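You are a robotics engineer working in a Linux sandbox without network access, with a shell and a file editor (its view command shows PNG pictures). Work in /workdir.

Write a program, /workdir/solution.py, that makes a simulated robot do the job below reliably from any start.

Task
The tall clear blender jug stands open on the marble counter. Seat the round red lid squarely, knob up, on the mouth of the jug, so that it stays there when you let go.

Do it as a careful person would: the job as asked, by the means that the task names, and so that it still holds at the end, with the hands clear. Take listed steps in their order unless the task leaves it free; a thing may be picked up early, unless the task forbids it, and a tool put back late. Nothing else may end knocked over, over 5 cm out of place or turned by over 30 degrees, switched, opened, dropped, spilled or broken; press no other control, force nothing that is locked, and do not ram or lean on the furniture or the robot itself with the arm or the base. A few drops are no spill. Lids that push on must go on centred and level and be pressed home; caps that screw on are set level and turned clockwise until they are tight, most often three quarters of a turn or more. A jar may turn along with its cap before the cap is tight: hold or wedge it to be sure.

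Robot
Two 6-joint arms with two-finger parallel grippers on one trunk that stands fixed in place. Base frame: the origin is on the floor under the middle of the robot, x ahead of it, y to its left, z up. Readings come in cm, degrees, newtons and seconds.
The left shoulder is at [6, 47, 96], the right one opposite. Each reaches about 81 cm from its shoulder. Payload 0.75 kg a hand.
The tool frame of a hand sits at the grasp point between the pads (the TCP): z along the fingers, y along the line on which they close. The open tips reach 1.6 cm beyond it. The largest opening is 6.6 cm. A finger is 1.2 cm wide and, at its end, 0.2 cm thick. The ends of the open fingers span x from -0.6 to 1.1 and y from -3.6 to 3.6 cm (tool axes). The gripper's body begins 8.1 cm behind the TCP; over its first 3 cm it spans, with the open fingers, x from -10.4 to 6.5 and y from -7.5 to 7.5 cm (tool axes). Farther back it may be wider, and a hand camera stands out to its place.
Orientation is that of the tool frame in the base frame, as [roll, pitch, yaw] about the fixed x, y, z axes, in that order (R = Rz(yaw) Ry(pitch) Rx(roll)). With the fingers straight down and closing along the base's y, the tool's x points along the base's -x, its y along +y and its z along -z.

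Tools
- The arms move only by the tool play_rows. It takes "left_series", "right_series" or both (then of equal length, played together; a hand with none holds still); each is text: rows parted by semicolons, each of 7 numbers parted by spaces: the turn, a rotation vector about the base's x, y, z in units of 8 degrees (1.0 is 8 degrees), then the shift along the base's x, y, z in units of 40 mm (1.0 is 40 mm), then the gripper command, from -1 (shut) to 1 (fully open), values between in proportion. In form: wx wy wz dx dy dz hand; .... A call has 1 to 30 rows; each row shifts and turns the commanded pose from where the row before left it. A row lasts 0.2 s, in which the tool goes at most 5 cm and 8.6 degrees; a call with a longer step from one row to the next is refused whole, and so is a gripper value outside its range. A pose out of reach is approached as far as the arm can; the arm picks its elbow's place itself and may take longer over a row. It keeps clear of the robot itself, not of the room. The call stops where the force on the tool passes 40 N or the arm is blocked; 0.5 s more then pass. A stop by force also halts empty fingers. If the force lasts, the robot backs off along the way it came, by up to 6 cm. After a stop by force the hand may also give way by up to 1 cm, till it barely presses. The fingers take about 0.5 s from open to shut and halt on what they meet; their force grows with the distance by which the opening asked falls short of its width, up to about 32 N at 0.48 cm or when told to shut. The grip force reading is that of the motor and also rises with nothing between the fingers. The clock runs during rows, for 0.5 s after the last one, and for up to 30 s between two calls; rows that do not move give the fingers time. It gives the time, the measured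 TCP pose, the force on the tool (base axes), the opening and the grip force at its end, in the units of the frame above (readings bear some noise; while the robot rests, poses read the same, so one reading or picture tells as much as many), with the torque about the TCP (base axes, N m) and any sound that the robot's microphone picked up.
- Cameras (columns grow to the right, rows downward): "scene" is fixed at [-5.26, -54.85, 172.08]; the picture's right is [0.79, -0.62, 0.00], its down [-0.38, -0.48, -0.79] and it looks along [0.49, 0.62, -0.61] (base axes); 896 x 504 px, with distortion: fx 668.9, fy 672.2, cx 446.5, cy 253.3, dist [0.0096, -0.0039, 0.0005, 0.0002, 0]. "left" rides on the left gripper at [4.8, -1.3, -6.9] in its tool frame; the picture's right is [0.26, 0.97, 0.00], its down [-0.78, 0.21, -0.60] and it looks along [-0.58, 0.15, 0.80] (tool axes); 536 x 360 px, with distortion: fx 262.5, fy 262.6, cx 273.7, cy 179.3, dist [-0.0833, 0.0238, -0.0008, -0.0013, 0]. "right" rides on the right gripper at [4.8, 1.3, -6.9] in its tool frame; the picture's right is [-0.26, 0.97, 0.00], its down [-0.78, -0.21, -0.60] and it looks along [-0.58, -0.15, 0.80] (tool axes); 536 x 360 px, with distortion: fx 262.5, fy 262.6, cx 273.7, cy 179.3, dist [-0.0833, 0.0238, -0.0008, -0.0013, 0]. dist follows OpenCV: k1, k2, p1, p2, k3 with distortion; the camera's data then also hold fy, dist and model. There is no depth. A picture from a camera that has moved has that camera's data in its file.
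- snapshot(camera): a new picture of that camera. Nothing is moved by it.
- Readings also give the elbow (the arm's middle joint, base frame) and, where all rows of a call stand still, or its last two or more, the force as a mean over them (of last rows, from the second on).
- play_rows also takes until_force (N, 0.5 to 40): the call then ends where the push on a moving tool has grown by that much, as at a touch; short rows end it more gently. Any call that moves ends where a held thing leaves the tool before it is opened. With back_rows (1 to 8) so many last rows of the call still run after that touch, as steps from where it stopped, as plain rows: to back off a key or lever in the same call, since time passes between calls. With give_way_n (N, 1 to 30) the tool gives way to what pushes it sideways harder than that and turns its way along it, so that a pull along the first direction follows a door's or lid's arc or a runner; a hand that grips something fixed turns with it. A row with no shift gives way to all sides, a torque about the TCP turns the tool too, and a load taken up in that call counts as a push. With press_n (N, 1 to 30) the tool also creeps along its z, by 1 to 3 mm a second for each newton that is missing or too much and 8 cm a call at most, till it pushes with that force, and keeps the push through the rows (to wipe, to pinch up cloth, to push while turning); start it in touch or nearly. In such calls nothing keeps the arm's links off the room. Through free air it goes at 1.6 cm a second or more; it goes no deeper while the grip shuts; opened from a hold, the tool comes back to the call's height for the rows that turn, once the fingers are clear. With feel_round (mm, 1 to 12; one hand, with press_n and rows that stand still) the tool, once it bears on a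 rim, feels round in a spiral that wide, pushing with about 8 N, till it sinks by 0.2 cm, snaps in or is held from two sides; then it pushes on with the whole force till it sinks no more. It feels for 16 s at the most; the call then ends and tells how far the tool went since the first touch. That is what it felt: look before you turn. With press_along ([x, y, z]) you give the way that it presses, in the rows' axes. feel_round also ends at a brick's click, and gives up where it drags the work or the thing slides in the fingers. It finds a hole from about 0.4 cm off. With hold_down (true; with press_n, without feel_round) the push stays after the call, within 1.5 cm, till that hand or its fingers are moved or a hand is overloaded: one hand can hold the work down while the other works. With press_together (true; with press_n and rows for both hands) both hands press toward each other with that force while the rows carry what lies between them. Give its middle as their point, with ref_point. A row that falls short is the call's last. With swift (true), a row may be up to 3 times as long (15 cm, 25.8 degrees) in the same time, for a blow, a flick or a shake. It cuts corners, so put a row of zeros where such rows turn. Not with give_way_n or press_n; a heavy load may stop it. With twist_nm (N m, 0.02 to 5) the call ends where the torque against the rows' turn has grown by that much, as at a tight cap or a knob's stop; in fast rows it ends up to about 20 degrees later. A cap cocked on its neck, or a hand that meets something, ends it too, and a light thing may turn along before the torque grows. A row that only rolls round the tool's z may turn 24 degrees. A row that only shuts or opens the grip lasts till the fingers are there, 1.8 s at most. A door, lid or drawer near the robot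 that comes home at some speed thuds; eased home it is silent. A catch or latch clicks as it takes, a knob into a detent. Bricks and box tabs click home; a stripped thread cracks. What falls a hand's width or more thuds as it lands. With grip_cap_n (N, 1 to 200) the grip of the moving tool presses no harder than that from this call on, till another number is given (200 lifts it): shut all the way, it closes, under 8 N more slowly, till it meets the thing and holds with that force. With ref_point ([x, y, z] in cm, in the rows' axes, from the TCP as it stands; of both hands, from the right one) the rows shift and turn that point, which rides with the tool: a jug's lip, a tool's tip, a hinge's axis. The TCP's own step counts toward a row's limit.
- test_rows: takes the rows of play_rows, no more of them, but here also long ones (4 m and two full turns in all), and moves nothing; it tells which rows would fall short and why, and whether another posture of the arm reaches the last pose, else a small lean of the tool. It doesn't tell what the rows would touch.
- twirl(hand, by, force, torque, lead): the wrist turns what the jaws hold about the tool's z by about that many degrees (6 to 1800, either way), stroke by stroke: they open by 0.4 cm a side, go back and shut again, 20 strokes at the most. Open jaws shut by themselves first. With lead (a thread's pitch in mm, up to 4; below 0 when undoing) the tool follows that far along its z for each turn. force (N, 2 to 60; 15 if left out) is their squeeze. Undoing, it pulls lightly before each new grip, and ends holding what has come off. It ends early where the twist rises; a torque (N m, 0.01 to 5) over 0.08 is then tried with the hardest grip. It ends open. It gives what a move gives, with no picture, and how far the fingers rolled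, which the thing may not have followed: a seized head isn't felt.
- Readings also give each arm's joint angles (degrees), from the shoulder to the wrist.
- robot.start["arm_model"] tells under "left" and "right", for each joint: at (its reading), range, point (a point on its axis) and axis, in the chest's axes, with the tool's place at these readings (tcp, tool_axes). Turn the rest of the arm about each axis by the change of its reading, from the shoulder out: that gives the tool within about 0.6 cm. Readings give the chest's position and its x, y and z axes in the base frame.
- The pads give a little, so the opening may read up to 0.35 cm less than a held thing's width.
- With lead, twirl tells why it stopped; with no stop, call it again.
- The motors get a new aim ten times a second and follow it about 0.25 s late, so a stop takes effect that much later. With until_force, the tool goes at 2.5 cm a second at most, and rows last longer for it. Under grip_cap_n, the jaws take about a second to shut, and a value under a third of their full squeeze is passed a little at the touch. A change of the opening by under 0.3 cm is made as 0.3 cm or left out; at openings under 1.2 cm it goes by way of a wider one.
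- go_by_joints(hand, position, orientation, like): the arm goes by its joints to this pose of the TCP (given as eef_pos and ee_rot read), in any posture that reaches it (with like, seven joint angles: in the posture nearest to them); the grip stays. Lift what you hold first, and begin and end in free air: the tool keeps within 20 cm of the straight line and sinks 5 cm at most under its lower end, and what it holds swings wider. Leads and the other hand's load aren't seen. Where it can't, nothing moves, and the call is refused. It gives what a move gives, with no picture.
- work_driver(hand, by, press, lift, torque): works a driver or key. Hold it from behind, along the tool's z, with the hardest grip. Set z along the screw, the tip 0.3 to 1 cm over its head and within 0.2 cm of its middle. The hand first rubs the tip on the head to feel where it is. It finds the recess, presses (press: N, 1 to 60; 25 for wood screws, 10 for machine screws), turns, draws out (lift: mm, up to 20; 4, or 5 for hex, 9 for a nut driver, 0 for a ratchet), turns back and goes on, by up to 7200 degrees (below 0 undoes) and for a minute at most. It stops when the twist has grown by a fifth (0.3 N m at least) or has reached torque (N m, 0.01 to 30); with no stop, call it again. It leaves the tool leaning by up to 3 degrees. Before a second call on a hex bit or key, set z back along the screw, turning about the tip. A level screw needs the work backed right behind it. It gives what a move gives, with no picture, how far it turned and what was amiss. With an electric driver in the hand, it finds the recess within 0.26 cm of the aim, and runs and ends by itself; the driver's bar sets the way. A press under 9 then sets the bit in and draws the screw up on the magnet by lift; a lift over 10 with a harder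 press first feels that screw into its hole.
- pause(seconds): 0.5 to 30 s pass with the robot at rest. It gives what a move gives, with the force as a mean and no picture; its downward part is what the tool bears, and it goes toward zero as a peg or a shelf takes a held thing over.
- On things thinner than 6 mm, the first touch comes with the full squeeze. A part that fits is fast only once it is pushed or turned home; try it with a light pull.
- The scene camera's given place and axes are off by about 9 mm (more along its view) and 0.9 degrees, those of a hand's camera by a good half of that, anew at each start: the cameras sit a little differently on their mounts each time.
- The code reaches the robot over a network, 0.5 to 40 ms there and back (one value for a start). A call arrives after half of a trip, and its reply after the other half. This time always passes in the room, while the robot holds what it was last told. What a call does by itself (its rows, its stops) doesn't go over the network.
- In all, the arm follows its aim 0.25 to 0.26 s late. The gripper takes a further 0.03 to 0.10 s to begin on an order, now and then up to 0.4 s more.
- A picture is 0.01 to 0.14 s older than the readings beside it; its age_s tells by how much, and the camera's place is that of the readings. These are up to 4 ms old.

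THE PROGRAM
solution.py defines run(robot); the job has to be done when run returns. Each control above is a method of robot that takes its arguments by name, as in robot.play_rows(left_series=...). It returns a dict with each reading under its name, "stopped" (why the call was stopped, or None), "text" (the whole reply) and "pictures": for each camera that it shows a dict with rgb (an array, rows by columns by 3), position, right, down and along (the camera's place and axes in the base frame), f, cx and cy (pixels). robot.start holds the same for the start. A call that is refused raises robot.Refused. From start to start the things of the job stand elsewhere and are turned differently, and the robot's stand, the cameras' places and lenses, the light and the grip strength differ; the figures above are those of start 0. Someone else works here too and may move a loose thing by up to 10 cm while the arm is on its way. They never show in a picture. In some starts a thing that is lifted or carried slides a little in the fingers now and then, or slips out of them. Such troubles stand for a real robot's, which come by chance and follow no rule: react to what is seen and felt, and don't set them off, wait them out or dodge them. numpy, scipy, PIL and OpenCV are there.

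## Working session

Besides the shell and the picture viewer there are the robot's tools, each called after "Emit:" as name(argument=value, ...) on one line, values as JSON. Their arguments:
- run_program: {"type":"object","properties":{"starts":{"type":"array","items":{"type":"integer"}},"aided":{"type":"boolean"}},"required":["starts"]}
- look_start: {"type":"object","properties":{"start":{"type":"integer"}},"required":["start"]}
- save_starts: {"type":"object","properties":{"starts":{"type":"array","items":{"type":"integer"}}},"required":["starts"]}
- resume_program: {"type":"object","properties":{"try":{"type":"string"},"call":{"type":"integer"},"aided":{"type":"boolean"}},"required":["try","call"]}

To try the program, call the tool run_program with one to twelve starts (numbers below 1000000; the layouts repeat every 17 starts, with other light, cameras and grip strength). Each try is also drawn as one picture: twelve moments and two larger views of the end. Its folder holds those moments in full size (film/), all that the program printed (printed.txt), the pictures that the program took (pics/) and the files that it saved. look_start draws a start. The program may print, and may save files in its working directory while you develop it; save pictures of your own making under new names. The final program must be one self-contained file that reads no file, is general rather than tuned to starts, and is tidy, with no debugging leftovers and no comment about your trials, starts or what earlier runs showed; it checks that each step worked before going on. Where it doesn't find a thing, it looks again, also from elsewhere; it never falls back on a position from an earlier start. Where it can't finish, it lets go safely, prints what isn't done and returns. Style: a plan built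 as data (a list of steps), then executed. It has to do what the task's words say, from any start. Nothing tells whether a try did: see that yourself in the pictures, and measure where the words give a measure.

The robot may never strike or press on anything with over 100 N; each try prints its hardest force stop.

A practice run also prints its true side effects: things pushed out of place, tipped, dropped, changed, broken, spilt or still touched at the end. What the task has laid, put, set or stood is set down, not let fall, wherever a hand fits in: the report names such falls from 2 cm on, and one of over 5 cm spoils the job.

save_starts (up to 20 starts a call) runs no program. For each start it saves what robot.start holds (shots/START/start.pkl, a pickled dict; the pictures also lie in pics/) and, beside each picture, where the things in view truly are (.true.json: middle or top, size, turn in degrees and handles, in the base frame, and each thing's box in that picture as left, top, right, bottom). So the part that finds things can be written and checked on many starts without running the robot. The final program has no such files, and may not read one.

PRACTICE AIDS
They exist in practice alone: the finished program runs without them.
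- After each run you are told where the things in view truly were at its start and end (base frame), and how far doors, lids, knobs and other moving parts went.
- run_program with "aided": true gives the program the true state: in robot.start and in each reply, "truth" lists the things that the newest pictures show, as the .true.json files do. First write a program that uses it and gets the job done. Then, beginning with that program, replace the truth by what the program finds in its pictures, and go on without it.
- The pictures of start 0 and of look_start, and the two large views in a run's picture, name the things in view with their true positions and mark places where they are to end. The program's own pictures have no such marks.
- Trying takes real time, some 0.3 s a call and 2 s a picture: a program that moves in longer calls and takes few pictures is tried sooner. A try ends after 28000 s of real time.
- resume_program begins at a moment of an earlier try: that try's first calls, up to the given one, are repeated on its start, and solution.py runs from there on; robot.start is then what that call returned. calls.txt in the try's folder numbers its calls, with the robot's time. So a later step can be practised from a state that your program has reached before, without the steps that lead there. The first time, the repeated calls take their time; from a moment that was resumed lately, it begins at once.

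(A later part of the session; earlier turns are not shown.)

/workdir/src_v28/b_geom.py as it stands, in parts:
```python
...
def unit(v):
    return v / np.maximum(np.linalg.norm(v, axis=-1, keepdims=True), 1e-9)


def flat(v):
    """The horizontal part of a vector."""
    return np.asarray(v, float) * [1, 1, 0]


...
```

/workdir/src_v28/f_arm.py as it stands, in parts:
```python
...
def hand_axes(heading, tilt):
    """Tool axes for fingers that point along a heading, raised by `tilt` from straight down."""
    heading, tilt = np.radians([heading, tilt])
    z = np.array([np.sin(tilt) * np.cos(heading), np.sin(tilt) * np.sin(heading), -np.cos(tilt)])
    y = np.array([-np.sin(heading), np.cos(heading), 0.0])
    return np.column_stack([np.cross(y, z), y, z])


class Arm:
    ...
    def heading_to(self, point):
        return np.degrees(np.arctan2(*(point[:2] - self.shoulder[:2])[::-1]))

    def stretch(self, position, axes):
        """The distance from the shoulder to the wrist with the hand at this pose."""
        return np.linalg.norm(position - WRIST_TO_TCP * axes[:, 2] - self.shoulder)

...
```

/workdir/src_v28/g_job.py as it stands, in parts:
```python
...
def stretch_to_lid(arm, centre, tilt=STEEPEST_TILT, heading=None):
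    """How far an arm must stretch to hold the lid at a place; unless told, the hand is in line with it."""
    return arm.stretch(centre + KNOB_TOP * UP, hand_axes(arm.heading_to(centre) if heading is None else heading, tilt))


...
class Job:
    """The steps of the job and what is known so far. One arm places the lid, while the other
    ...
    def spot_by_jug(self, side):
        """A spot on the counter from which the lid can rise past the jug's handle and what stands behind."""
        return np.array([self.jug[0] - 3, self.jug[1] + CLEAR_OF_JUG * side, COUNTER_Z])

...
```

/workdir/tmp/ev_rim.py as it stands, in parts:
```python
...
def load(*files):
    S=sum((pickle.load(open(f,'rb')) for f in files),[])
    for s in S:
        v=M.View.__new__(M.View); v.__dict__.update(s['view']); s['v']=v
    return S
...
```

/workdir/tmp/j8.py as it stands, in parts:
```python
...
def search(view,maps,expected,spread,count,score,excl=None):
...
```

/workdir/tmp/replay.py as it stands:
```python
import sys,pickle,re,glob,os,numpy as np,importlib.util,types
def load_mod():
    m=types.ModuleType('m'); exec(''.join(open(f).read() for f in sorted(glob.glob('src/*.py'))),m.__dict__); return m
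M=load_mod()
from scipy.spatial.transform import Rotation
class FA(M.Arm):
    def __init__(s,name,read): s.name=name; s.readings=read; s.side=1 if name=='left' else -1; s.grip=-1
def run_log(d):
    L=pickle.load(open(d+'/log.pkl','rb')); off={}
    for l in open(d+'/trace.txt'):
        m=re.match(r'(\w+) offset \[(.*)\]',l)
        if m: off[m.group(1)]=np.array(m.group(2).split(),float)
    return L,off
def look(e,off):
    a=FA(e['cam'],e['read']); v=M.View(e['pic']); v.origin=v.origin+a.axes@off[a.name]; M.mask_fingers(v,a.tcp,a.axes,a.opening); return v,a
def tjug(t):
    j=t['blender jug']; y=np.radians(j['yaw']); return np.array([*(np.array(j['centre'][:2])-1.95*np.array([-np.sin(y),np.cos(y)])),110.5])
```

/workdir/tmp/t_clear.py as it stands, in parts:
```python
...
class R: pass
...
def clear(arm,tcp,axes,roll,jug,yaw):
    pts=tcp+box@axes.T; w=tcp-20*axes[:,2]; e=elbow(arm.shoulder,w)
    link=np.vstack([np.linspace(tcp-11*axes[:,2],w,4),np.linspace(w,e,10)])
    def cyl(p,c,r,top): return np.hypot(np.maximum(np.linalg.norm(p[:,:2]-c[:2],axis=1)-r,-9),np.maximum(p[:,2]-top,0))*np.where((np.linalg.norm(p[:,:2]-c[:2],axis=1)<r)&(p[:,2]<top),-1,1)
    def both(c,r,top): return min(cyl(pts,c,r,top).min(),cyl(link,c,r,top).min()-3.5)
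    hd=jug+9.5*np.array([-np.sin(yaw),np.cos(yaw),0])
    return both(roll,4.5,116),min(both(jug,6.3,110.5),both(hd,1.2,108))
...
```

Emit:
run_program(starts=[200,202,204], aided=true)

```text
start 200: the program ran to its end; ended at 195 s after 192 calls; force stops 1, the hardest at 40 N; side effects: none; picture: runs/029_start200/film.png
truly, at the start (base frame, cm): blender lid middle [43.4, -14.6, 92.0], turned 175.0 degrees; blender jug middle [44.0, 5.2, 100.3], turned 166.0 degrees; wine bottle cap middle [45.5, -49.5, 121.1], turned -90.0 degrees; wine bottle middle [45.5, -49.5, 106.3], turned -90.0 degrees; kitchen roll middle [45.0, -37.0, 102.7], turned -90.0 degrees; wine cooler middle [45.5, -49.5, 99.5], turned -90.0 degrees; kitchen roll stand middle [45.0, -37.0, 106.7], turned -90.0 degrees; pale green towel middle [45.3, 41.5, 90.7], its own corners [[36.8, 63.2, 90.7], [36.8, 19.8, 90.7], [53.8, 19.9, 90.7], [53.7, 63.1, 90.7]], 100% lying open; air fryer timer middle [59.7, -49.5, 114.0], turned to 0.0 degrees (shut 0.0, open 240.0); white tray middle [45.3, 42.5, 91.3], turned -90.0 degrees; mini oven door middle [58.3, 41.2, 106.1], turned to 0.0 degrees (shut 0.0, open 80.0); air fryer heat dial middle [59.7, -39.5, 114.0], turned to 0.0 degrees (shut 0.0, open 270.0); sandwich press switch middle [61.0, 30.0, 119.1], turned to -0.0 degrees (shut 0.0, open 20.0); microwave start key middle [57.6, -24.8, 106.5], slid to -0.0 (shut 0.0, open 0.3); microwave stop key middle [57.6, -24.8, 102.5], slid to -0.0 (shut 0.0, open 0.3); mini oven heat dial middle [57.2, 20.7, 111.0], turned to 0.0 degrees (shut 0.0, open 250.0)
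truly, at the end (base frame, cm): blender lid middle [44.4, 7.2, 112.5], turned -154.0 degrees; blender jug middle [43.9, 5.3, 100.3], turned 167.0 degrees; kitchen roll middle [45.0, -37.0, 102.7], turned -90.0 degrees; kitchen roll stand middle [45.0, -37.0, 106.7], turned -90.0 degrees; wine bottle cap middle [45.5, -49.5, 121.1], turned -90.0 degrees; wine bottle middle [45.5, -49.5, 106.3], turned -90.0 degrees; wine cooler middle [45.5, -49.5, 99.5], turned -90.0 degrees; pale green towel middle [45.3, 41.5, 90.7], its own corners [[36.8, 63.2, 90.7], [36.8, 19.8, 90.7], [53.8, 19.9, 90.7], [53.7, 63.1, 90.7]], 100% lying open; white tray middle [45.3, 42.5, 91.3], turned -90.0 degrees
truly, parts that move: air fryer timer turns from 0 (shut) to 240 (open) degrees: 0 at the start, 0 to 0 on the way, 0 at the end; mini oven door turns from 0 (shut) to 80 (open) degrees: 0 at the start, 0 to 0 on the way, 0 at the end; air fryer heat dial turns from 0 (shut) to 270 (open) degrees: 0 at the start, 0 to 0 on the way, 0 at the end; sandwich press switch turns from 0 (shut) to 20 (open) degrees: -0 at the start, -0 to -0 on the way, -0 at the end; microwave start key slides from 0 (shut) to 3 (open) mm: -0 at the start, -0 to -0 on the way, -0 at the end; microwave stop key slides from 0 (shut) to 3 (open) mm: -0 at the start, -0 to -0 on the way, -0 at the end; mini oven heat dial turns from 0 (shut) to 250 (open) degrees: 0 at the start, 0 to 0 on the way, 0 at the end; mini oven mode dial turns from 0 (shut) to 120 (open) degrees: 0 at the start, 0 to 0 on the way, 0 at the end
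Could not take the lid: the lid has moved.
The lid is pressed home on the jug.

start 202: the program ran to its end; ended at 132 s after 124 calls; force stops 0; side effects: none; picture: runs/029_start202/film.png
truly, at the start (base frame, cm): blender lid middle [47.7, -9.7, 92.0], turned 80.0 degrees; blender jug middle [45.6, 7.1, 100.3], turned 96.0 degrees; wine bottle cap middle [45.5, -44.5, 121.1], turned -90.0 degrees; wine bottle middle [45.5, -44.5, 106.3], turned -90.0 degrees; wine cooler middle [45.5, -44.5, 99.5], turned -90.0 degrees; kitchen roll middle [45.0, -32.0, 102.7], turned -90.0 degrees; kitchen roll stand middle [45.0, -32.0, 106.7], turned -90.0 degrees; pale green towel middle [45.3, 46.5, 90.7], its own corners [[36.8, 68.2, 90.7], [36.8, 24.8, 90.7], [53.8, 24.9, 90.7], [53.7, 68.1, 90.7]], 100% lying open; white tray middle [45.3, 47.5, 91.3], turned -90.0 degrees; air fryer timer middle [59.7, -44.5, 114.0], turned to 0.0 degrees (shut 0.0, open 240.0); mini oven door middle [58.3, 46.2, 106.1], turned to 0.0 degrees (shut 0.0, open 80.0); air fryer heat dial middle [59.7, -34.5, 114.0], turned to 0.0 degrees (shut 0.0, open 270.0); sandwich press switch middle [61.0, 35.0, 119.1], turned to -0.0 degrees (shut 0.0, open 20.0); mini oven heat dial middle [57.2, 25.7, 111.0], turned to 0.0 degrees (shut 0.0, open 250.0); mini oven mode dial middle [57.2, 25.7, 104.0], turned to 0.0 degrees (shut 0.0, open 120.0); mini oven timer middle [57.2, 25.7, 97.0], turned to 0.0 degrees (shut 0.0, open 240.0)
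truly, at the end (base frame, cm): blender lid middle [47.6, 7.4, 112.5], turned 68.0 degrees; blender jug middle [45.6, 7.1, 100.3], turned 97.0 degrees; kitchen roll middle [45.0, -32.0, 102.7], turned -90.0 degrees; kitchen roll stand middle [45.0, -32.0, 106.7], turned -90.0 degrees; wine bottle cap middle [45.5, -44.5, 121.1], turned -90.0 degrees; wine bottle middle [45.5, -44.5, 106.3], turned -90.0 degrees; wine cooler middle [45.5, -44.5, 99.5], turned -90.0 degrees
truly, parts that move: air fryer timer turns from 0 (shut) to 240 (open) degrees: 0 at the start, 0 to 0 on the way, 0 at the end; mini oven door turns from 0 (shut) to 80 (open) degrees: 0 at the start, 0 to 0 on the way, 0 at the end; air fryer heat dial turns from 0 (shut) to 270 (open) degrees: 0 at the start, 0 to 0 on the way, 0 at the end; sandwich press switch turns from 0 (shut) to 20 (open) degrees: -0 at the start, -0 to -0 on the way, -0 at the end; mini oven heat dial turns from 0 (shut) to 250 (open) degrees: 0 at the start, 0 to 0 on the way, 0 at the end; mini oven mode dial turns from 0 (shut) to 120 (open) degrees: 0 at the start, 0 to 0 on the way, 0 at the end; mini oven timer turns from 0 (shut) to 240 (open) degrees: 0 at the start, 0 to 0 on the way, 0 at the end; sandwich press lid turns from 0 (shut) to 48 (open) degrees: -0 at the start, -0 to -0 on the way, -0 at the end
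The lid is pressed home on the jug.

start 204: the program ran to its end; ended at 289 s after 280 calls; force stops 2, the hardest at 40 N; side effects: none; picture: runs/029_start204/film.png
truly, at the start (base frame, cm): blender lid middle [51.0, -15.4, 92.0], turned 15.0 degrees; blender jug middle [48.8, 10.1, 100.3], turned -175.0 degrees; wine bottle middle [50.5, -44.5, 106.3], turned -90.0 degrees; wine cooler middle [50.5, -44.5, 99.5], turned -90.0 degrees; kitchen roll middle [50.0, -32.0, 102.7], turned -90.0 degrees; kitchen roll stand middle [50.0, -32.0, 106.7], turned -90.0 degrees; pale green towel middle [50.3, 46.5, 90.7], its own corners [[41.8, 68.2, 90.7], [41.8, 24.8, 90.7], [58.8, 24.9, 90.7], [58.7, 68.1, 90.7]], 100% lying open; white tray middle [50.3, 47.5, 91.3], turned -90.0 degrees; mini oven door middle [63.3, 46.2, 106.1], turned to 0.0 degrees (shut 0.0, open 80.0); air fryer heat dial middle [64.7, -34.5, 114.0], turned to 0.0 degrees (shut 0.0, open 270.0); sandwich press switch middle [66.0, 35.0, 119.1], turned to -0.0 degrees (shut 0.0, open 20.0); mini oven heat dial middle [62.2, 25.7, 111.0], turned to 0.0 degrees (shut 0.0, open 250.0); mini oven mode dial middle [62.2, 25.7, 104.0], turned to 0.0 degrees (shut 0.0, open 120.0); mini oven timer middle [62.2, 25.7, 97.0], turned to 0.0 degrees (shut 0.0, open 240.0); microwave start key middle [62.6, -19.8, 106.5], slid to -0.0 (shut 0.0, open 0.3); microwave stop key middle [62.6, -19.8, 102.5], slid to -0.0 (shut 0.0, open 0.3)
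truly, at the end (base frame, cm): blender lid middle [48.5, 11.9, 112.5], turned -11.0 degrees; blender jug middle [48.6, 9.9, 100.3], turned -176.0 degrees; kitchen roll middle [50.0, -32.0, 102.7], turned -90.0 degrees; kitchen roll stand middle [50.0, -32.0, 106.7], turned -90.0 degrees; wine bottle middle [50.5, -44.5, 106.3], turned -90.0 degrees
truly, parts that move: mini oven door turns from 0 (shut) to 80 (open) degrees: 0 at the start, 0 to 0 on the way, 0 at the end; air fryer heat dial turns from 0 (shut) to 270 (open) degrees: 0 at the start, 0 to 0 on the way, 0 at the end; sandwich press switch turns from 0 (shut) to 20 (open) degrees: -0 at the start, -0 to -0 on the way, -0 at the end; mini oven heat dial turns from 0 (shut) to 250 (open) degrees: 0 at the start, 0 to 0 on the way, 0 at the end; mini oven mode dial turns from 0 (shut) to 120 (open) degrees: 0 at the start, 0 to 0 on the way, 0 at the end; mini oven timer turns from 0 (shut) to 240 (open) degrees: 0 at the start, 0 to 0 on the way, 0 at the end; microwave start key slides from 0 (shut) to 3 (open) mm: -0 at the start, -0 to -0 on the way, -0 at the end; microwave stop key slides from 0 (shut) to 3 (open) mm: -0 at the start, -0 to -0 on the way, -0 at the end
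Could not pick up the lid: the lid has moved.
Could not raise the lid: the left arm stopped in row 3 (left hand): the force on the tool passed its limit at 40 N (the readings are from after the stop); the commanded pose is now the measured one.
The lid is pressed home on the jug.
```

```bash
cd /workdir && cp tmp/final_v27.py solution.py; python3 tmp/sum3.py 'runs/029_*' | cut -c1-500; grep -n "passed its limit" runs/029_start204/trace.txt | cut -c1-60; awk '/STEP take left/{f=1} f' runs/029_start204/trace.txt | cut -c1-190 | head -48
```

```text
029_start200 | take r 0 62: SB<take the lid has moved> | take r 20 62: 0.1 0.1 0.1 0.1 0.0 -0.0 over -0.0 seat o o o o o 40N FAILEDPRESS(true 0.53 0.11; plane yes) 0.7 REGRIP 0.1 0.1 o o o o SNAP(true -0.04 -0.10; J4 59; Fz 10.7)
029_start202 | take r 4 40: 0.2 0.1 0.1 | take l -28 62: 0.1 0.0 0.0 0.0 0.0 0.1 over 0.1 seat o o o o SNAP(true 0.06 0.10; J4 84; Fz 21.4)
029_start204 | take r 0 40: SB<take the lid has moved> | take r 8 40: 0.2 0.2 0.1 | take l -16 62: 0.0 -0.0 -0.0 40N SB<lift the left arm stopped in row 3 (left hand): the force on the tool > -0.0 0.5 0.7 | take l -62 44: 0.1 0.1 0.1 0.8 0.8 REGRIP 0.1 0.1 0.1 over 0.1 seat o o o o 40N FAILEDPRESS(true 0.17 0.46; plane yes) 0.0 0.0 o o o SNAP(true 0.04 -0.15; J4 71; Fz 12.4)
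115:    #86 99.3 l by [-0.1   0.22  5.68] at [44.63, -8.94, 
116:SETBACK in lift the left arm stopped in row 3 (left hand
295:    #230 244.3 l by [-0.07 -0.02 -0.35] at [48.51, 12.37
STEP take left -16 62
    #61 83.6 l by [ 18.7  -31.86 -10.54] at [29.74, -3.81, 101.32] p61.8 F [-2.9, 17.8, -1.3] J [84, -68, 59] op 6.6   
  snap 17 #62 take left lid [45.2 -8.8 92. ] 0 jug [48.63 12.04] 0
    #63 84.8 l by [ 2.24 -2.27 -0.41] at [32.07, -6.16, 100.91] p61.9 F [-4.3, 20.8, -0.9] J [75, -66, 59] op 6.6   
  snap 18 #64 take left lid [45.2 -8.8 92. ] 0 jug [48.63 12.04] 0
    #65 86.5 l by [ 7.56 -2.   -4.25] at [39.75, -8.08, 96.71] p61.7 F [-8.1, 21.4, 0.5] J [65, -66, 52] op 6.6   
  snap 19 #66 take left lid [45.2 -8.8 92. ] 0 jug [48.63 12.04] 0
    #67 87.9 l by [ 4.62 -1.13 -2.1 ] at [44.34, -9.3, 94.46] p61.6 F [-10.5, 24.0, 0.3] J [54, -64, 50] op 6.6   
  snap 20 #68 take left lid [45.2 -8.8 92. ] 0 jug [48.63 12.04] 0
    #69 88.7 l by [ 0.08  0.13 -0.52] at [44.51, -9.42, 94.31] p61.8 F [-1.8, 2.3, 4.7] J [54, -64, 49] op 6.6   
    #70 89.4 l by [-0.03  0.18 -0.36] at [44.45, -9.26, 93.68] p61.8 F [2.0, -9.5, 4.3] J [55, -65, 49] op 6.6   
    #71 90.2 l by [0.   0.08 0.02] at [44.5, -9.22, 93.66] p62.0 F [4.3, -14.2, 5.0] J [55, -65, 48] op 6.6   
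  snap 21 #72 take left lid [45.2 -8.8 92. ] 0 jug [48.63 12.04] 0
    #73 91.0 l by [-0.11  0.17  0.06] at [44.55, -9.11, 93.61] p62.5 F [9.0, -22.8, 5.7] J [56, -67, 48] op 6.6   
    #74 91.7 l by [-0.12  0.08  0.08] at [44.51, -9.03, 93.6] p62.4 F [9.0, -23.3, 4.4] J [56, -67, 48] op 6.6   
    #75 92.4 l by [-0.1   0.03  0.09] at [44.5, -9.0, 93.6] p62.4 F [9.4, -22.9, 4.0] J [56, -67, 48] op 6.6   
    #76 93.1 l by [-0.09  0.02  0.09] at [44.44, -8.9, 93.6] p62.3 F [9.2, -22.5, 2.6] J [57, -67, 48] op 6.6   
    #77 93.8 l by [-0.06 -0.04  0.09] at [44.43, -8.88, 93.6] p62.3 F [8.9, -17.6, 1.8] J [57, -67, 48] op 6.6   
    #78 94.5 l by [-0.05 -0.06  0.09] at [44.31, -8.93, 93.61] p62.2 F [4.5, -8.9, 0.7] J [57, -66, 48] op 6.6   
  snap 22 #79 take left lid [45.2 -8.8 92. ] 0 jug [48.63 12.04] 0
    #80 95.9 l by [0. 0. 0.] at [44.27, -8.94, 93.64] p62.3 F [5.9, -14.7, 1.0] J [57, -67, 48] op 4.62   
  snap 23 #81 check_hold left lid [45.2 -8.7 92. ] 0 jug [48.63 12.04] 0
HOLD op 4.62 miss [-0.01  0.07 -0.  ] axis [-62.5   0.8]
STEP lift left [[44.8, -9.0, 94.8]]
    #82 97.0 l by [0. 0. 5.] at [44.11, -8.85, 95.59] p59.8 F [1.0, 1.3, -9.5] J [53, -60, 52] op 4.62   
  snap 24 #83 check_hold left lid [45.  -8.6 93.9] 2 jug [48.63 12.04] 0
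HOLD op 4.62 miss [-0.    0.07  0.03] axis [-61.4   1. ]
STEP lift left [[45.2, -8.5, 94.0], [45.2, -8.5, 103.0], [45.2, -8.5, 110.5]] [-6.1, -16.2, -34.5]
    #84 98.2 l by [0.64 0.15 2.27] at [44.75, -8.67, 101.2] p61.9 F [-12.0, 32.6, -4.8] J [34, -57, 66] op 4.62   
  snap 25 #85 check_hold left lid [45.6 -8.3 99.4] 0 jug [48.63 12.04] 0
HOLD op 4.62 miss [-0.01  0.07  0.  ] axis [-61.5   0.9]
    #86 99.3 l by [-0.1   0.22  5.68] at [44.63, -8.94, 101.49] p60.5 F [-11.6, 30.0, -5.7] J [37, -55, 63] op 4.62  STOP stopped in row 3 (left hand): the force on the tool passed its limit
SETBACK in lift the left arm stopped in row 3 (left hand): the force on the tool passed its limit at 40 N (the readings are from after the stop); the commanded pose is now the measured one
STEP clear_hands
    #87 100.0 r by [-0.07  0.27 -1.45] at [11.04, -28.12, 112.28] p25.6 F [-3.8, -0.9, 6.9] J [116, -20, 90] op 6.6   
    #88 101.1 l by [0.  0.  3.5] at [44.67, -9.02, 104.92] p60.9 F [-11.2, 29.9, -6.5] J [26, -52, 68] op 4.62   
STEP set_on_deck left
    #89 103.0 l by [-12.8    2.29   0.  ] at [31.97, -7.26, 102.85] p60.0 F [5.5, -27.4, -0.3] J [61, -61, 69] op 4.62   
  snap 26 #90 check_hold left lid [ 32.8  -6.9 101.2] 3 jug [48.63 12.04] 0
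HOLD op 4.62 miss [-0.03  0.04  0.04] axis [-61.6   1.2]
    #91 106.2 l by [-23.4    9.5    2.03] at [8.61, 2.35, 106.64] p60.3 F [-4.4, -15.5, 0.6] J [117, -66, 38] op 4.6   
  snap 27 #92 check_hold left lid [  9.7   2.1 104.6] 2 jug [48.63 12.04] 0
HOLD op 4.6 miss [-0.07 -0.03 -0.45] axis [-61.4   0.4]
STEP put_down left [9.0, 2.0, 83.3]
    #93 108.6 l by [  0.08  -0.08 -15.01] at [8.33, 2.67, 93.14] p61.4 F [0.7, -2.8, 7.0] J [131, -108, 36] op 4.58   
  snap 28 #94 check_hold left lid [ 9.2  1.9 91.2] 1 jug [48.63 12.04] 0
HOLD op 4.58 miss [-0.02 -0.01 -0.72] axis [-61.7   0.6]
    #95 110.8 l by [0. 0. 0.] at [8.34, 2.69, 90.56] p61.4 F [-0.1, -3.2, 5.9] J [132, -115, 38] op 4.58 6  
```

```bash
cd /workdir && awk '/STEP take/{c++} c==2' runs/029_start200/trace.txt | cut -c1-150 | head -75; grep -E "offset|RIM" runs/029_start20[04]/trace.txt
```

```text
STEP take right 20 62
    #35 60.3 r by [ 22.45  13.87 -11.06] at [33.23, -14.41, 101.75] p61.3 F [-7.6, -10.0, -0.7] J [126, -79, 40] op 6.6   
  snap 10 #36 take right lid [47.5 -7.9 92. ] 0 jug [44.47  7.09] 0
    #37 61.3 r by [ 1.82  2.1  -0.39] at [35.16, -12.32, 101.42] p61.7 F [-5.7, -10.4, -0.7] J [122, -82, 37] op 6.6   
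  snap 11 #38 take right lid [47.5 -7.9 92. ] 0 jug [44.47  7.09] 0
    #39 63.2 r by [ 7.36  2.34 -4.58] at [42.52, -9.95, 96.91] p61.4 F [-7.5, -7.2, 1.7] J [113, -95, 29] op 6.6   
  snap 12 #40 take right lid [47.5 -7.9 92. ] 0 jug [44.47  7.09] 0
    #41 64.7 r by [ 4.39  1.76 -2.27] at [46.84, -8.32, 94.6] p61.2 F [-9.9, -9.2, 3.0] J [105, -99, 26] op 6.6   
  snap 13 #42 take right lid [47.5 -7.9 92. ] 0 jug [44.47  7.09] 0
    #43 65.5 r by [-0.27  0.12  0.04] at [46.81, -8.23, 94.6] p61.4 F [-4.1, -10.2, 1.7] J [105, -99, 26] op 6.6   
    #44 66.3 r by [-0.22  0.05  0.04] at [46.63, -8.11, 94.6] p61.3 F [-6.4, -10.7, 2.7] J [105, -98, 26] op 6.6   
    #45 67.0 r by [-0.11 -0.02  0.04] at [46.55, -8.03, 94.58] p61.3 F [-4.3, -8.9, 1.8] J [105, -98, 26] op 6.6   
  snap 14 #46 take right lid [47.5 -7.9 92. ] 0 jug [44.47  7.09] 0
    #47 67.8 r by [-0.08 -0.07 -0.66] at [46.57, -7.91, 94.49] p61.7 F [1.8, -1.2, 4.3] J [105, -99, 27] op 6.6   
    #48 68.6 r by [-0.08 -0.13 -0.51] at [46.47, -7.95, 93.98] p61.8 F [2.9, 1.0, 4.8] J [106, -101, 27] op 6.6   
    #49 69.3 r by [-0.02 -0.1  -0.21] at [46.38, -8.05, 93.75] p61.8 F [2.7, 0.5, 6.5] J [106, -102, 27] op 6.6   
    #50 70.0 r by [ 0.03 -0.04 -0.07] at [46.36, -8.03, 93.67] p61.8 F [1.6, 0.4, 5.5] J [106, -103, 27] op 6.6   
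  snap 15 #51 take right lid [47.5 -7.9 92. ] 0 jug [44.47  7.09] 0
    #52 71.5 r by [0. 0. 0.] at [46.37, -8.03, 93.64] p61.9 F [-1.0, -1.0, 5.9] J [106, -103, 27] op 4.62   
  snap 16 #53 check_hold right lid [47.4 -7.7 92. ] 0 jug [44.47  7.09] 0
HOLD op 4.62 miss [ 0.23 -0.21 -0.1 ] axis [-63.1   0.6]
STEP lift right [[47.0, -7.7, 94.7]]
    #54 72.7 r by [0. 0. 5.] at [46.13, -8.44, 96.1] p59.8 F [-0.9, 1.5, -9.1] J [104, -88, 26] op 4.62   
  snap 17 #55 check_hold right lid [47.1 -8.3 94.4] 3 jug [44.47  7.09] 0
HOLD op 4.62 miss [ 0.23 -0.19 -0.07] axis [-62.6   0.4]
STEP lift right [[43.7, -12.2, 94.0], [43.7, -12.2, 103.0], [43.7, -12.2, 110.5]] [0.0, 0.0, 0.0]
    #56 74.5 r by [-3.01 -3.63  1.86] at [43.4, -11.85, 98.21] p60.4 F [1.6, 0.5, -10.9] J [102, -74, 51] op 4.62   
  snap 18 #57 check_hold right lid [ 44.3 -12.   96.5] 3 jug [44.47  7.09] 0
HOLD op 4.62 miss [ 0.15 -0.16 -0.06] axis [-62.2   0.4]
    #58 76.1 r by [-0.26 -0.2   8.73] at [43.35, -11.84, 106.86] p60.5 F [2.0, 0.9, -8.7] J [94, -64, 57] op 4.62   
  snap 19 #59 check_hold right lid [ 44.3 -12.1 105.1] 3 jug [44.47  7.09] 0
HOLD op 4.62 miss [ 0.1  -0.2  -0.07] axis [-62.1   0.3]
    #60 77.6 r by [-0.17 -0.18  7.59] at [43.51, -11.46, 114.57] p60.6 F [1.1, 0.4, -8.0] J [80, -57, 64] op 4.62   
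  snap 20 #61 check_hold right lid [ 44.4 -11.7 112.8] 3 jug [44.47  7.09] 0
HOLD op 4.62 miss [ 0.1  -0.2  -0.03] axis [-62.3   0.3]
    #62 79.0 r by [0.05 3.99 5.83] at [43.12, -8.07, 122.2] p61.8 F [-7.1, -17.7, -12.0] J [56, -53, 74] op 4.62   
  snap 21 #63 check_hold right lid [ 44.   -8.3 120.4] 1 jug [44.47  7.09] 0
HOLD op 4.62 miss [ 0.21 -0.12  0.01] axis [-61.8   0.8]
STEP hold_over_jug right
STEP lift right [[44.5, 6.1, 116.5]] [54.1]
    #64 82.4 r by [ 0.93 13.57 -1.83] at [44.13, 5.69, 120.1] p60.9 F [-15.9, -20.3, -15.7] J [42, 0, 48] op 4.62   
  snap 22 #65 check_hold right lid [ 44.6   6.2 118.1] 2 jug [44.47  7.09] 0
HOLD op 4.62 miss [ 0.2  -0.12  0.01] axis [-61.8   0.8]
STEP watch_jug left
    #66 83.2 l by [-0.41  0.54  0.42] at [30.07, 11.0, 117.96] p41.9 F [5.3, -13.0, 10.4] J [80, -32, 75] op 6.6   
  snap 23 #67 find_rim left lid [ 44.6   6.2 118.1] 2 jug [44.47  7.09] 0
JUGSCORE 0.67 [ 4.5430e+01  7.3600e+00  1.1089e+02 -2.0000e-02 -2.0000e-02]
RIM [ 45.7    7.41 110.75] [-1.6 -0.9]
STEP seat right left
  snap 24 #68 seat left lid [ 44.6   6.2 118.1] 2 jug [44.47  7.09] 0
OVER [-0.14 -1.01  5.69] true [ 0.13 -0.89  5.6 ] turn [-0.6 -1.8 -0. ]
    #69 88.0 r by [ 0.01  1.05 -2.09] at [44.29, 6.57, 118.27] p61.7 F [3.6, 4.0, 6.6] J [46, -1, 43] op 4.58   
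    #70 88.8 r by [-0.1   0.13 -0.15] at [44.25, 6.69, 117.86] p61.5 F [5.1, 5.1, 7.4] J [47, -2, 43] op 4.58   
  snap 25 #71 seat left lid [ 44.8   7.2 115.5] 2 jug [44.47  7.09] 0
OVER [-0.14 -0.13  3.14] true [0.33 0.11 3.  ] turn [ 0.5 -0.1  0. ]
    #72 90.2 r by [ 0.13  0.09 -1.14] at [44.44, 7.02, 116.11] p61.4 F [7.6, 9.9, 7.0] J [50, -2, 40] op 4.58   
    #73 91.0 r by [-0.04 -0.14  0.36] at [44.49, 7.06, 115.91] p61.4 F [5.3, 7.1, 1.7] J [50, -2, 39] op 4.58   
    #74 91.7 r by [-0.07 -0.17  0.48] at [44.44, 6.98, 115.78] p60.9 F [2.9, 3.7, -2.5] J [50, -2, 40] op 4.58   
    #75 92.5 r by [-0.04 -0.12  0.56] at [44.36, 6.86, 116.24] p60.7 F [-4.6, -6.6, -9.1] J [49, -2, 41] op 4.58   
    #76 93.2 r by [ 0.01 -0.05  0.29] at [44.34, 6.79, 117.01] p61.2 F [-7.6, -11.7, -10.6] J [48, -2, 42] op 4.58   
    #77 93.9 r by [ 0.02 -0.01 -0.18] at [44.33, 6.8, 117.04] p61.2 F [0.1, 1.2, -1.1] J [48, -2, 42] op 4.58   
  snap 26 #78 seat left lid [ 44.9   7.3 114.7] 2 jug [44.47  7.09] 0
OVER [-0.29  0.09  2.32] true [0.43 0.21 2.2 ] turn [ 0.2 -1.  -0. ]
    #79 95.5 r by [ 0.15 -0.07 -0.23] at [44.49, 6.91, 116.4] p61.4 F [12.3, 17.3, 8.6] J [49, -2, 40] op 4.58   
    #80 96.3 r by [ 0.04 -0.13  0.19] at [44.48, 6.89, 116.16] p61.2 F [-2.6, -3.5, -8.8] J [50, -2, 40] op 4.58   
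    #81 97.0 r by [ 0.04 -0.12  0.33] at [44.54, 6.75, 116.29] p61.0 F [-3.8, -4.1, -9.7] J [50, -2, 41] op 4.58   
    #82 97.8 r by [ 0.01 -0.03  0.25] at [44.54, 6.63, 117.03] p61.4 F [-5.9, -6.9, -10.1] J [48, -2, 42] op 4.58   
    #83 98.5 r by [ 0.01  0.04 -0.19] at [44.58, 6.6, 117.07] p61.4 F [5.7, 10.6, 4.2] J [48, -2, 42] op 4.58   
    #84 99.2 r by [-0.02  0.06 -0.21] at [44.62, 6.65, 116.97] p61.5 F [12.2, 17.2, 8.6] J [49, -2, 41] op 4.58   
  snap 27 #85 seat left lid [ 45.2   7.1 114.6] 2 jug [44.47  7.09] 0
OVER [ 0.23 -0.17  2.2 ] true [0.73 0.01 2.1 ] turn [0.7 0.1 0. ]
    #86 100.8 r by [-0.16  0.09 -0.14] at [44.7, 6.8, 115.78] p61.3 F [16.5, 22.7, 9.4] J [51, -2, 39] op 4.58   
    #87 101.5 r by [-0.18 -0.02  0.59] at [44.56, 6.78, 116.15] p61.2 F [0.6, -0.4, -8.4] J [50, -2, 40] op 4.58   
    #88 102.2 r by [-0.1  -0.    0.37] at [44.42, 6.77, 116.58] p61.2 F [0.7, -0.6, -9.5] J [49, -2, 41] op 4.58   
    #89 103.0 r by [-0.02  0.    0.11] at [44.39, 6.75, 116.93] p61.4 F [-2.0, -2.9, -10.6] J [49, -2, 41] op 4.58   
runs/029_start200/trace.txt:right offset [-0.346  0.324  0.217]
runs/029_start200/trace.txt:left offset [ 0.602  0.13  -1.124]
runs/029_start200/trace.txt:RIM [ 45.21   7.29 111.11] [-1.4 -1.6]
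runs/029_start200/trace.txt:RIM [ 45.32   7.35 110.89] [-1.5 -1.9]
runs/029_start200/trace.txt:RIM [ 45.28   7.24 111.08] [-1.5 -1.7]
runs/029_start200/trace.txt:RIM [ 45.34   7.35 110.88] [-1.5 -1.8]
runs/029_start200/trace.txt:RIM [ 45.7    7.41 110.75] [-1.6 -0.9]
runs/029_start200/trace.txt:RIM [ 45.26   7.44 110.82] [-1.6 -1.8]
runs/029_start204/trace.txt:right offset [-0.216 -0.286 -0.221]
runs/029_start204/trace.txt:left offset [ 0.277  0.071 -0.854]
runs/029_start204/trace.txt:RIM [ 47.91  11.1  110.89] [-0.3  1.4]
runs/029_start204/trace.txt:RIM [ 48.2   10.96 111.  ] [-0.5  1.1]
runs/029_start204/trace.txt:RIM [ 48.26  10.99 110.95] [-0.4  1.3]
runs/029_start204/trace.txt:RIM [ 49.65  12.4  110.06] [ 0.2 -1.1]
runs/029_start204/trace.txt:RIM [ 49.56  12.13 109.97] [-1.6  1. ]
```

```bash
cd /workdir && cat > tmp/t_un.py <<'EOF'
import sys; sys.path.insert(0,'tmp')
from replay import *
import json
from PIL import Image
d=sys.argv[1]; lo,hi=int(sys.argv[2]),int(sys.argv[3])
for f in sorted(glob.glob(d+'/pics/*.json')):
    n=int(os.path.basename(f)[:3])
    if 'true' in f or not lo<=n<=hi: continue
    j=json.load(open(f)); print(os.path.basename(f)[:-5],np.round(j['position'],2),np.round(j['along'],3),np.round(j['right'],3))
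EOF
ls runs/028_start200/pics | grep png | tr '\n' ' '; echo; python3 tmp/t_un.py runs/028_start204 50 130; python3 tmp/t_un.py runs/028_start200 10 200 | head -40
```

```text
000_left.png 000_right.png 000_scene.png 003_right.png 008_left.png 013_left.png 015_left.png 018_right.png 020_right.png 022_right.png 026_right.png 033_right.png 041_right.png 045_right.png 048_right.png 053_right.png 061_right.png 069_right.png 076_right.png 081_right.png 086_right.png 090_right.png 098_right.png 106_right.png 112_right.png 119_right.png 125_right.png 133_right.png 141_right.png 149_right.png 154_right.png 173_scene.png 175_left.png 178_left.png 180_right.png 182_right.png 185_right.png 192_right.png 199_right.png 205_right.png 208_right.png 216_right.png 223_right.png 226_right.png 228_right.png 230_right.png 232_right.png 234_right.png 236_right.png 239_right.png 241_left.png 242_left.png 245_left.png 253_left.png 255_left.png 300_left.png 301_right.png 304_right.png 305_left.png 306_left.png 311_left.png 313_left.png 321_left.png 355_left.png 
052_right [ 25.72 -15.53 103.99] [ 0.957 -0.153 -0.247] [0.197 0.967 0.163]
054_right [ 30.38 -14.18 103.6 ] [ 0.957 -0.155 -0.244] [0.201 0.964 0.176]
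057_right [ 37.79 -14.31  99.51] [ 0.956 -0.154 -0.251] [0.204 0.961 0.186]
059_right [ 42.74 -14.17  97.23] [ 0.957 -0.148 -0.249] [0.196 0.964 0.18 ]
067_right [ 42.87 -14.37  96.27] [ 0.963 -0.136 -0.234] [0.182 0.965 0.19 ]
074_right [ 42.68 -14.47  96.21] [ 0.964 -0.14  -0.227] [0.184 0.964 0.191]
077_right [ 42.49 -14.51  96.22] [ 0.964 -0.142 -0.226] [0.186 0.964 0.191]
080_right [ 42.28 -14.58  96.2 ] [ 0.964 -0.142 -0.226] [0.187 0.964 0.191]
083_right [ 42.04 -14.64  96.17] [ 0.964 -0.143 -0.224] [0.187 0.964 0.192]
086_right [ 41.79 -14.71  96.19] [ 0.965 -0.142 -0.222] [0.186 0.964 0.192]
089_right [ 41.62 -14.75  96.16] [ 0.965 -0.141 -0.22 ] [0.185 0.964 0.193]
091_right [ 41.46 -14.78  96.16] [ 0.965 -0.141 -0.22 ] [0.185 0.964 0.193]
093_right [ 41.21 -14.84  96.14] [ 0.966 -0.141 -0.219] [0.184 0.964 0.194]
097_right [ 40.93 -14.84  96.12] [ 0.966 -0.142 -0.217] [0.185 0.963 0.194]
101_right [ 40.74 -14.9   96.1 ] [ 0.966 -0.142 -0.215] [0.185 0.963 0.195]
103_right [ 40.52 -14.94  96.08] [ 0.967 -0.139 -0.213] [0.181 0.964 0.195]
105_right [ 40.31 -14.97  96.07] [ 0.967 -0.139 -0.213] [0.182 0.964 0.195]
109_right [ 40.03 -15.01  96.05] [ 0.968 -0.137 -0.21 ] [0.179 0.964 0.197]
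113_right [ 39.84 -15.03  96.  ] [ 0.969 -0.137 -0.207] [0.178 0.964 0.197]
115_right [ 39.65 -15.08  96.02] [ 0.969 -0.136 -0.208] [0.178 0.964 0.198]
118_right [ 39.51 -15.08  96.02] [ 0.969 -0.137 -0.206] [0.178 0.964 0.198]
120_right [ 39.35 -15.11  96.02] [ 0.969 -0.136 -0.206] [0.177 0.964 0.198]
122_right [ 39.07 -15.03  96.04] [ 0.97  -0.127 -0.207] [0.168 0.966 0.198]
125_right [ 38.34 -15.19  97.82] [ 0.95  -0.157 -0.269] [0.204 0.967 0.155]
127_right [ 37.03  -7.07 102.08] [ 0.956 -0.152 -0.249] [0.201 0.962 0.183]
013_left [ 20.11  10.63 119.7 ] [ 0.956 -0.2   -0.215] [ 0.168  0.973 -0.159]
015_left [ 22.08  11.79 119.47] [ 0.961 -0.179 -0.212] [ 0.146  0.976 -0.163]
018_right [ 18.57 -14.15 101.02] [ 0.981 -0.14   0.132] [0.108 0.969 0.221]
020_right [ 21.43 -13.67 100.58] [ 0.98  -0.152  0.126] [0.114 0.957 0.268]
022_right [ 29.67 -13.29  95.69] [ 0.979 -0.159  0.126] [0.119 0.953 0.28 ]
026_right [ 34.38 -13.39  93.68] [ 0.979 -0.159  0.124] [0.119 0.952 0.281]
033_right [ 33.97 -13.17  93.68] [ 0.981 -0.155  0.116] [0.12  0.956 0.268]
041_right [ 33.94 -13.12  92.77] [ 0.979 -0.159  0.127] [0.117 0.95  0.29 ]
045_right [ 34.21 -13.31  92.7 ] [ 0.979 -0.16   0.128] [0.118 0.95  0.288]
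048_right [ 34.07 -13.19  92.69] [ 0.98  -0.155  0.128] [0.113 0.951 0.286]
053_right [ 34.28 -13.28  92.76] [ 0.979 -0.158  0.127] [0.117 0.952 0.283]
061_right [ 34.04 -13.23  92.65] [ 0.98  -0.15   0.129] [0.11  0.955 0.276]
069_right [ 34.25 -13.18  92.86] [ 0.98  -0.158  0.122] [0.119 0.953 0.278]
076_right [ 34.   -13.09  92.79] [ 0.98  -0.156  0.122] [0.117 0.953 0.28 ]
081_right [ 34.24 -13.3   92.82] [ 0.98  -0.157  0.122] [0.119 0.955 0.272]
086_right [ 34.05 -13.14  92.79] [ 0.981 -0.155  0.118] [0.118 0.955 0.272]
090_right [ 34.26 -13.27  92.87] [ 0.98  -0.155  0.12 ] [0.119 0.956 0.267]
098_right [ 33.92 -13.16  92.79] [ 0.981 -0.155  0.118] [0.118 0.955 0.273]
106_right [ 34.32 -13.27  92.99] [ 0.98  -0.157  0.121] [0.12  0.956 0.27 ]
112_right [ 33.99 -13.1   92.88] [ 0.98  -0.155  0.12 ] [0.117 0.954 0.277]
119_right [ 34.37 -13.19  92.99] [ 0.979 -0.161  0.124] [0.12  0.951 0.284]
125_right [ 34.06 -13.13  92.7 ] [ 0.98  -0.154  0.127] [0.113 0.952 0.284]
133_right [ 34.3  -13.1   92.83] [ 0.979 -0.159  0.124] [0.119 0.951 0.285]
141_right [ 34.07 -13.16  92.69] [ 0.98  -0.153  0.127] [0.113 0.954 0.276]
149_right [ 34.26 -13.3   92.77] [ 0.98  -0.159  0.121] [0.121 0.955 0.271]
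154_right [ 34.06 -13.1   92.81] [ 0.981 -0.155  0.118] [0.119 0.956 0.27 ]
173_scene [ 24.44  67.34 174.87] [ 0.108 -0.772 -0.627] [-0.99  -0.138  0.   ]
175_left [ 20.2   11.23 119.52] [ 0.954 -0.197 -0.225] [ 0.162  0.973 -0.164]
178_left [ 21.99  11.78 119.56] [ 0.96  -0.174 -0.217] [ 0.142  0.977 -0.156]
180_right [ 18.79 -14.21 100.98] [ 0.982 -0.139  0.125] [0.108 0.968 0.227]
182_right [ 21.66 -13.53 100.25] [ 0.979 -0.157  0.129] [0.118 0.957 0.266]
185_right [ 29.56 -13.23  96.21] [ 0.98  -0.16   0.121] [0.12  0.951 0.284]
192_right [ 34.42 -13.35  93.57] [ 0.981 -0.157  0.116] [0.12  0.954 0.276]
199_right [ 33.89 -13.18  93.96] [ 0.982 -0.154  0.108] [0.122 0.959 0.256]
```

```bash
cd /workdir && cat > tmp/t_raise.py <<'EOF'
import sys; sys.path.insert(0,'tmp')
src=open('tmp/t_clear.py').read().split('out=[]')[0]; exec(src)
def head(arm,c,bound):
    for h in np.linspace(0,arm.heading_to(c),28):
        if M.stretch_to_lid(arm,c,heading=h)<bound: break
    return h
for s in (0,2,5,7,8,9,14,15,16,1,3):
    r=R(); r.start=pickle.load(open(f'shots/{s}/start.pkl','rb'))
    T=json.load(open(glob.glob(f'shots/{s}/pics/*scene*.true.json')[0])); T=T if isinstance(T,list) else T.get('things',T)
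    D={t['name']:t for t in T}; job=M.Job(r); job.jug=tjug(D); yaw=np.radians(D['blender jug']['yaw']); roll=np.array(D['kitchen roll']['centre'])
    arm=job.arms[1] if s not in (1,3,16) else job.arms[0]; spot=job.spot_by_jug(-1); line='%2d %s yaw %4d'%(s,arm.name[0],np.degrees(yaw))
    for bound in (59,58,57):
        P=[spot+h*M.UP for h in (4,13,20.5)]; P.append(job.jug+15*M.unit(M.flat(spot-job.jug))+6*M.UP); H=[head(arm,p,bound) for p in P]
        c=[];st=[]
        for i in range(3):
            for t in np.linspace(0,1,6):
                p=P[i]*(1-t)+P[i+1]*t; ax=M.hand_axes(H[i]*(1-t)+H[i+1]*t,61); tcp=p+3.7*M.UP-0.7*M.unit(M.flat(ax[:,2]))
                c.append(clear(arm,tcp,ax,roll,job.jug,yaw)); st.append(arm.stretch(tcp+2*M.UP,ax))
        line+=' | %s jug %.1f roll %.1f str %.1f'%(np.round(H).astype(int),np.min(c,0)[1],np.min(c,0)[0],max(st))
    print(line)
EOF
python3 tmp/t_raise.py; grep -hE "^    #" runs/02[5-9]_*/trace.txt | python3 -c "
import sys,re,numpy as np
B={}
for l in sys.stdin:
    m=re.search(r'by \[(.*?)\] at .* F \[(.*?)\] J \[(\d+)',l)
    if not m: continue
    by=np.array(m.group(1).split(),float); F=np.linalg.norm(np.array(m.group(2).split(','),float)); j=int(m.group(3))
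    if np.linalg.norm(by)>2: B.setdefault(j//5*5,[]).append(F)
for k in sorted(B)[:9]: print(k,len(B[k]),'median %.0f max %.0f'%(np.median(B[k]),max(B[k])))
"
```

```text
 0 l yaw -175 | [ -4 -14 -30 -28] jug 5.6 roll 14.4 str 59.8 | [ -8 -18 -36 -38] jug 4.4 roll 14.8 str 58.8 | [-12 -22 -52 -51] jug 2.0 roll 15.3 str 58.2
 2 l yaw -180 | [  0  -6 -20 -19] jug 5.7 roll 14.3 str 59.7 | [  0 -10 -26 -25] jug 5.7 roll 14.3 str 58.8 | [ -4 -14 -32 -32] jug 5.1 roll 14.7 str 57.8
 5 l yaw  108 | [-14 -25 -49 -53] jug 2.1 roll 11.1 str 59.9 | [-19 -31 -56 -53] jug 1.3 roll 11.6 str 59.9 | [-23 -37 -56 -53] jug 0.9 roll 12.1 str 59.9
 7 l yaw  -90 | [-15 -26 -47 -47] jug 2.6 roll 11.0 str 59.7 | [-19 -30 -58 -55] jug 1.1 roll 11.5 str 59.5 | [-24 -36 -58 -55] jug 1.0 roll 12.0 str 59.5
 8 l yaw   17 | [-12 -22 -49 -50] jug 2.4 roll 8.7 str 60.1 | [-16 -28 -53 -50] jug 1.7 roll 9.2 str 60.1 | [-20 -35 -53 -50] jug 1.5 roll 9.7 str 60.1
 9 l yaw  147 | [  0   0 -10  -7] jug 3.6 roll 12.4 str 59.9 | [  0   0 -14 -13] jug 3.6 roll 12.4 str 58.8 | [  0  -4 -17 -18] jug 3.6 roll 12.4 str 57.8
14 l yaw  167 | [  0 -10 -24 -23] jug 4.3 roll 8.8 str 59.7 | [ -4 -14 -30 -30] jug 3.9 roll 9.1 str 58.7 | [ -8 -18 -38 -41] jug 3.6 roll 9.5 str 57.7
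15 l yaw   96 | [-19 -32 -57 -54] jug 1.1 roll 10.2 str 60.7 | [-23 -38 -57 -54] jug 1.0 roll 10.7 str 60.7 | [-30 -48 -57 -54] jug 0.4 roll 11.5 str 60.7
16 r yaw  -16 | [0 0 0 0] jug 7.0 roll 9.1 str 56.5 | [0 0 0 0] jug 7.0 roll 9.1 str 56.5 | [0 0 0 0] jug 7.0 roll 9.1 str 56.5
 1 r yaw   87 | [0 0 0 0] jug 7.0 roll 11.2 str 56.4 | [0 0 0 0] jug 7.0 roll 11.2 str 56.4 | [0 0 0 0] jug 7.0 roll 11.2 str 56.4
 3 r yaw  -90 | [0 0 0 0] jug 7.0 roll 9.4 str 55.9 | [0 0 0 0] jug 7.0 roll 9.4 str 55.9 | [0 0 0 0] jug 7.0 roll 9.4 str 55.9
15 1 median 4 max 4
20 4 median 27 max 29
25 7 median 27 max 33
30 16 median 11 max 37
35 21 median 31 max 37
40 29 median 30 max 35
45 25 median 27 max 33
50 25 median 26 max 31
55 35 median 23 max 30
```

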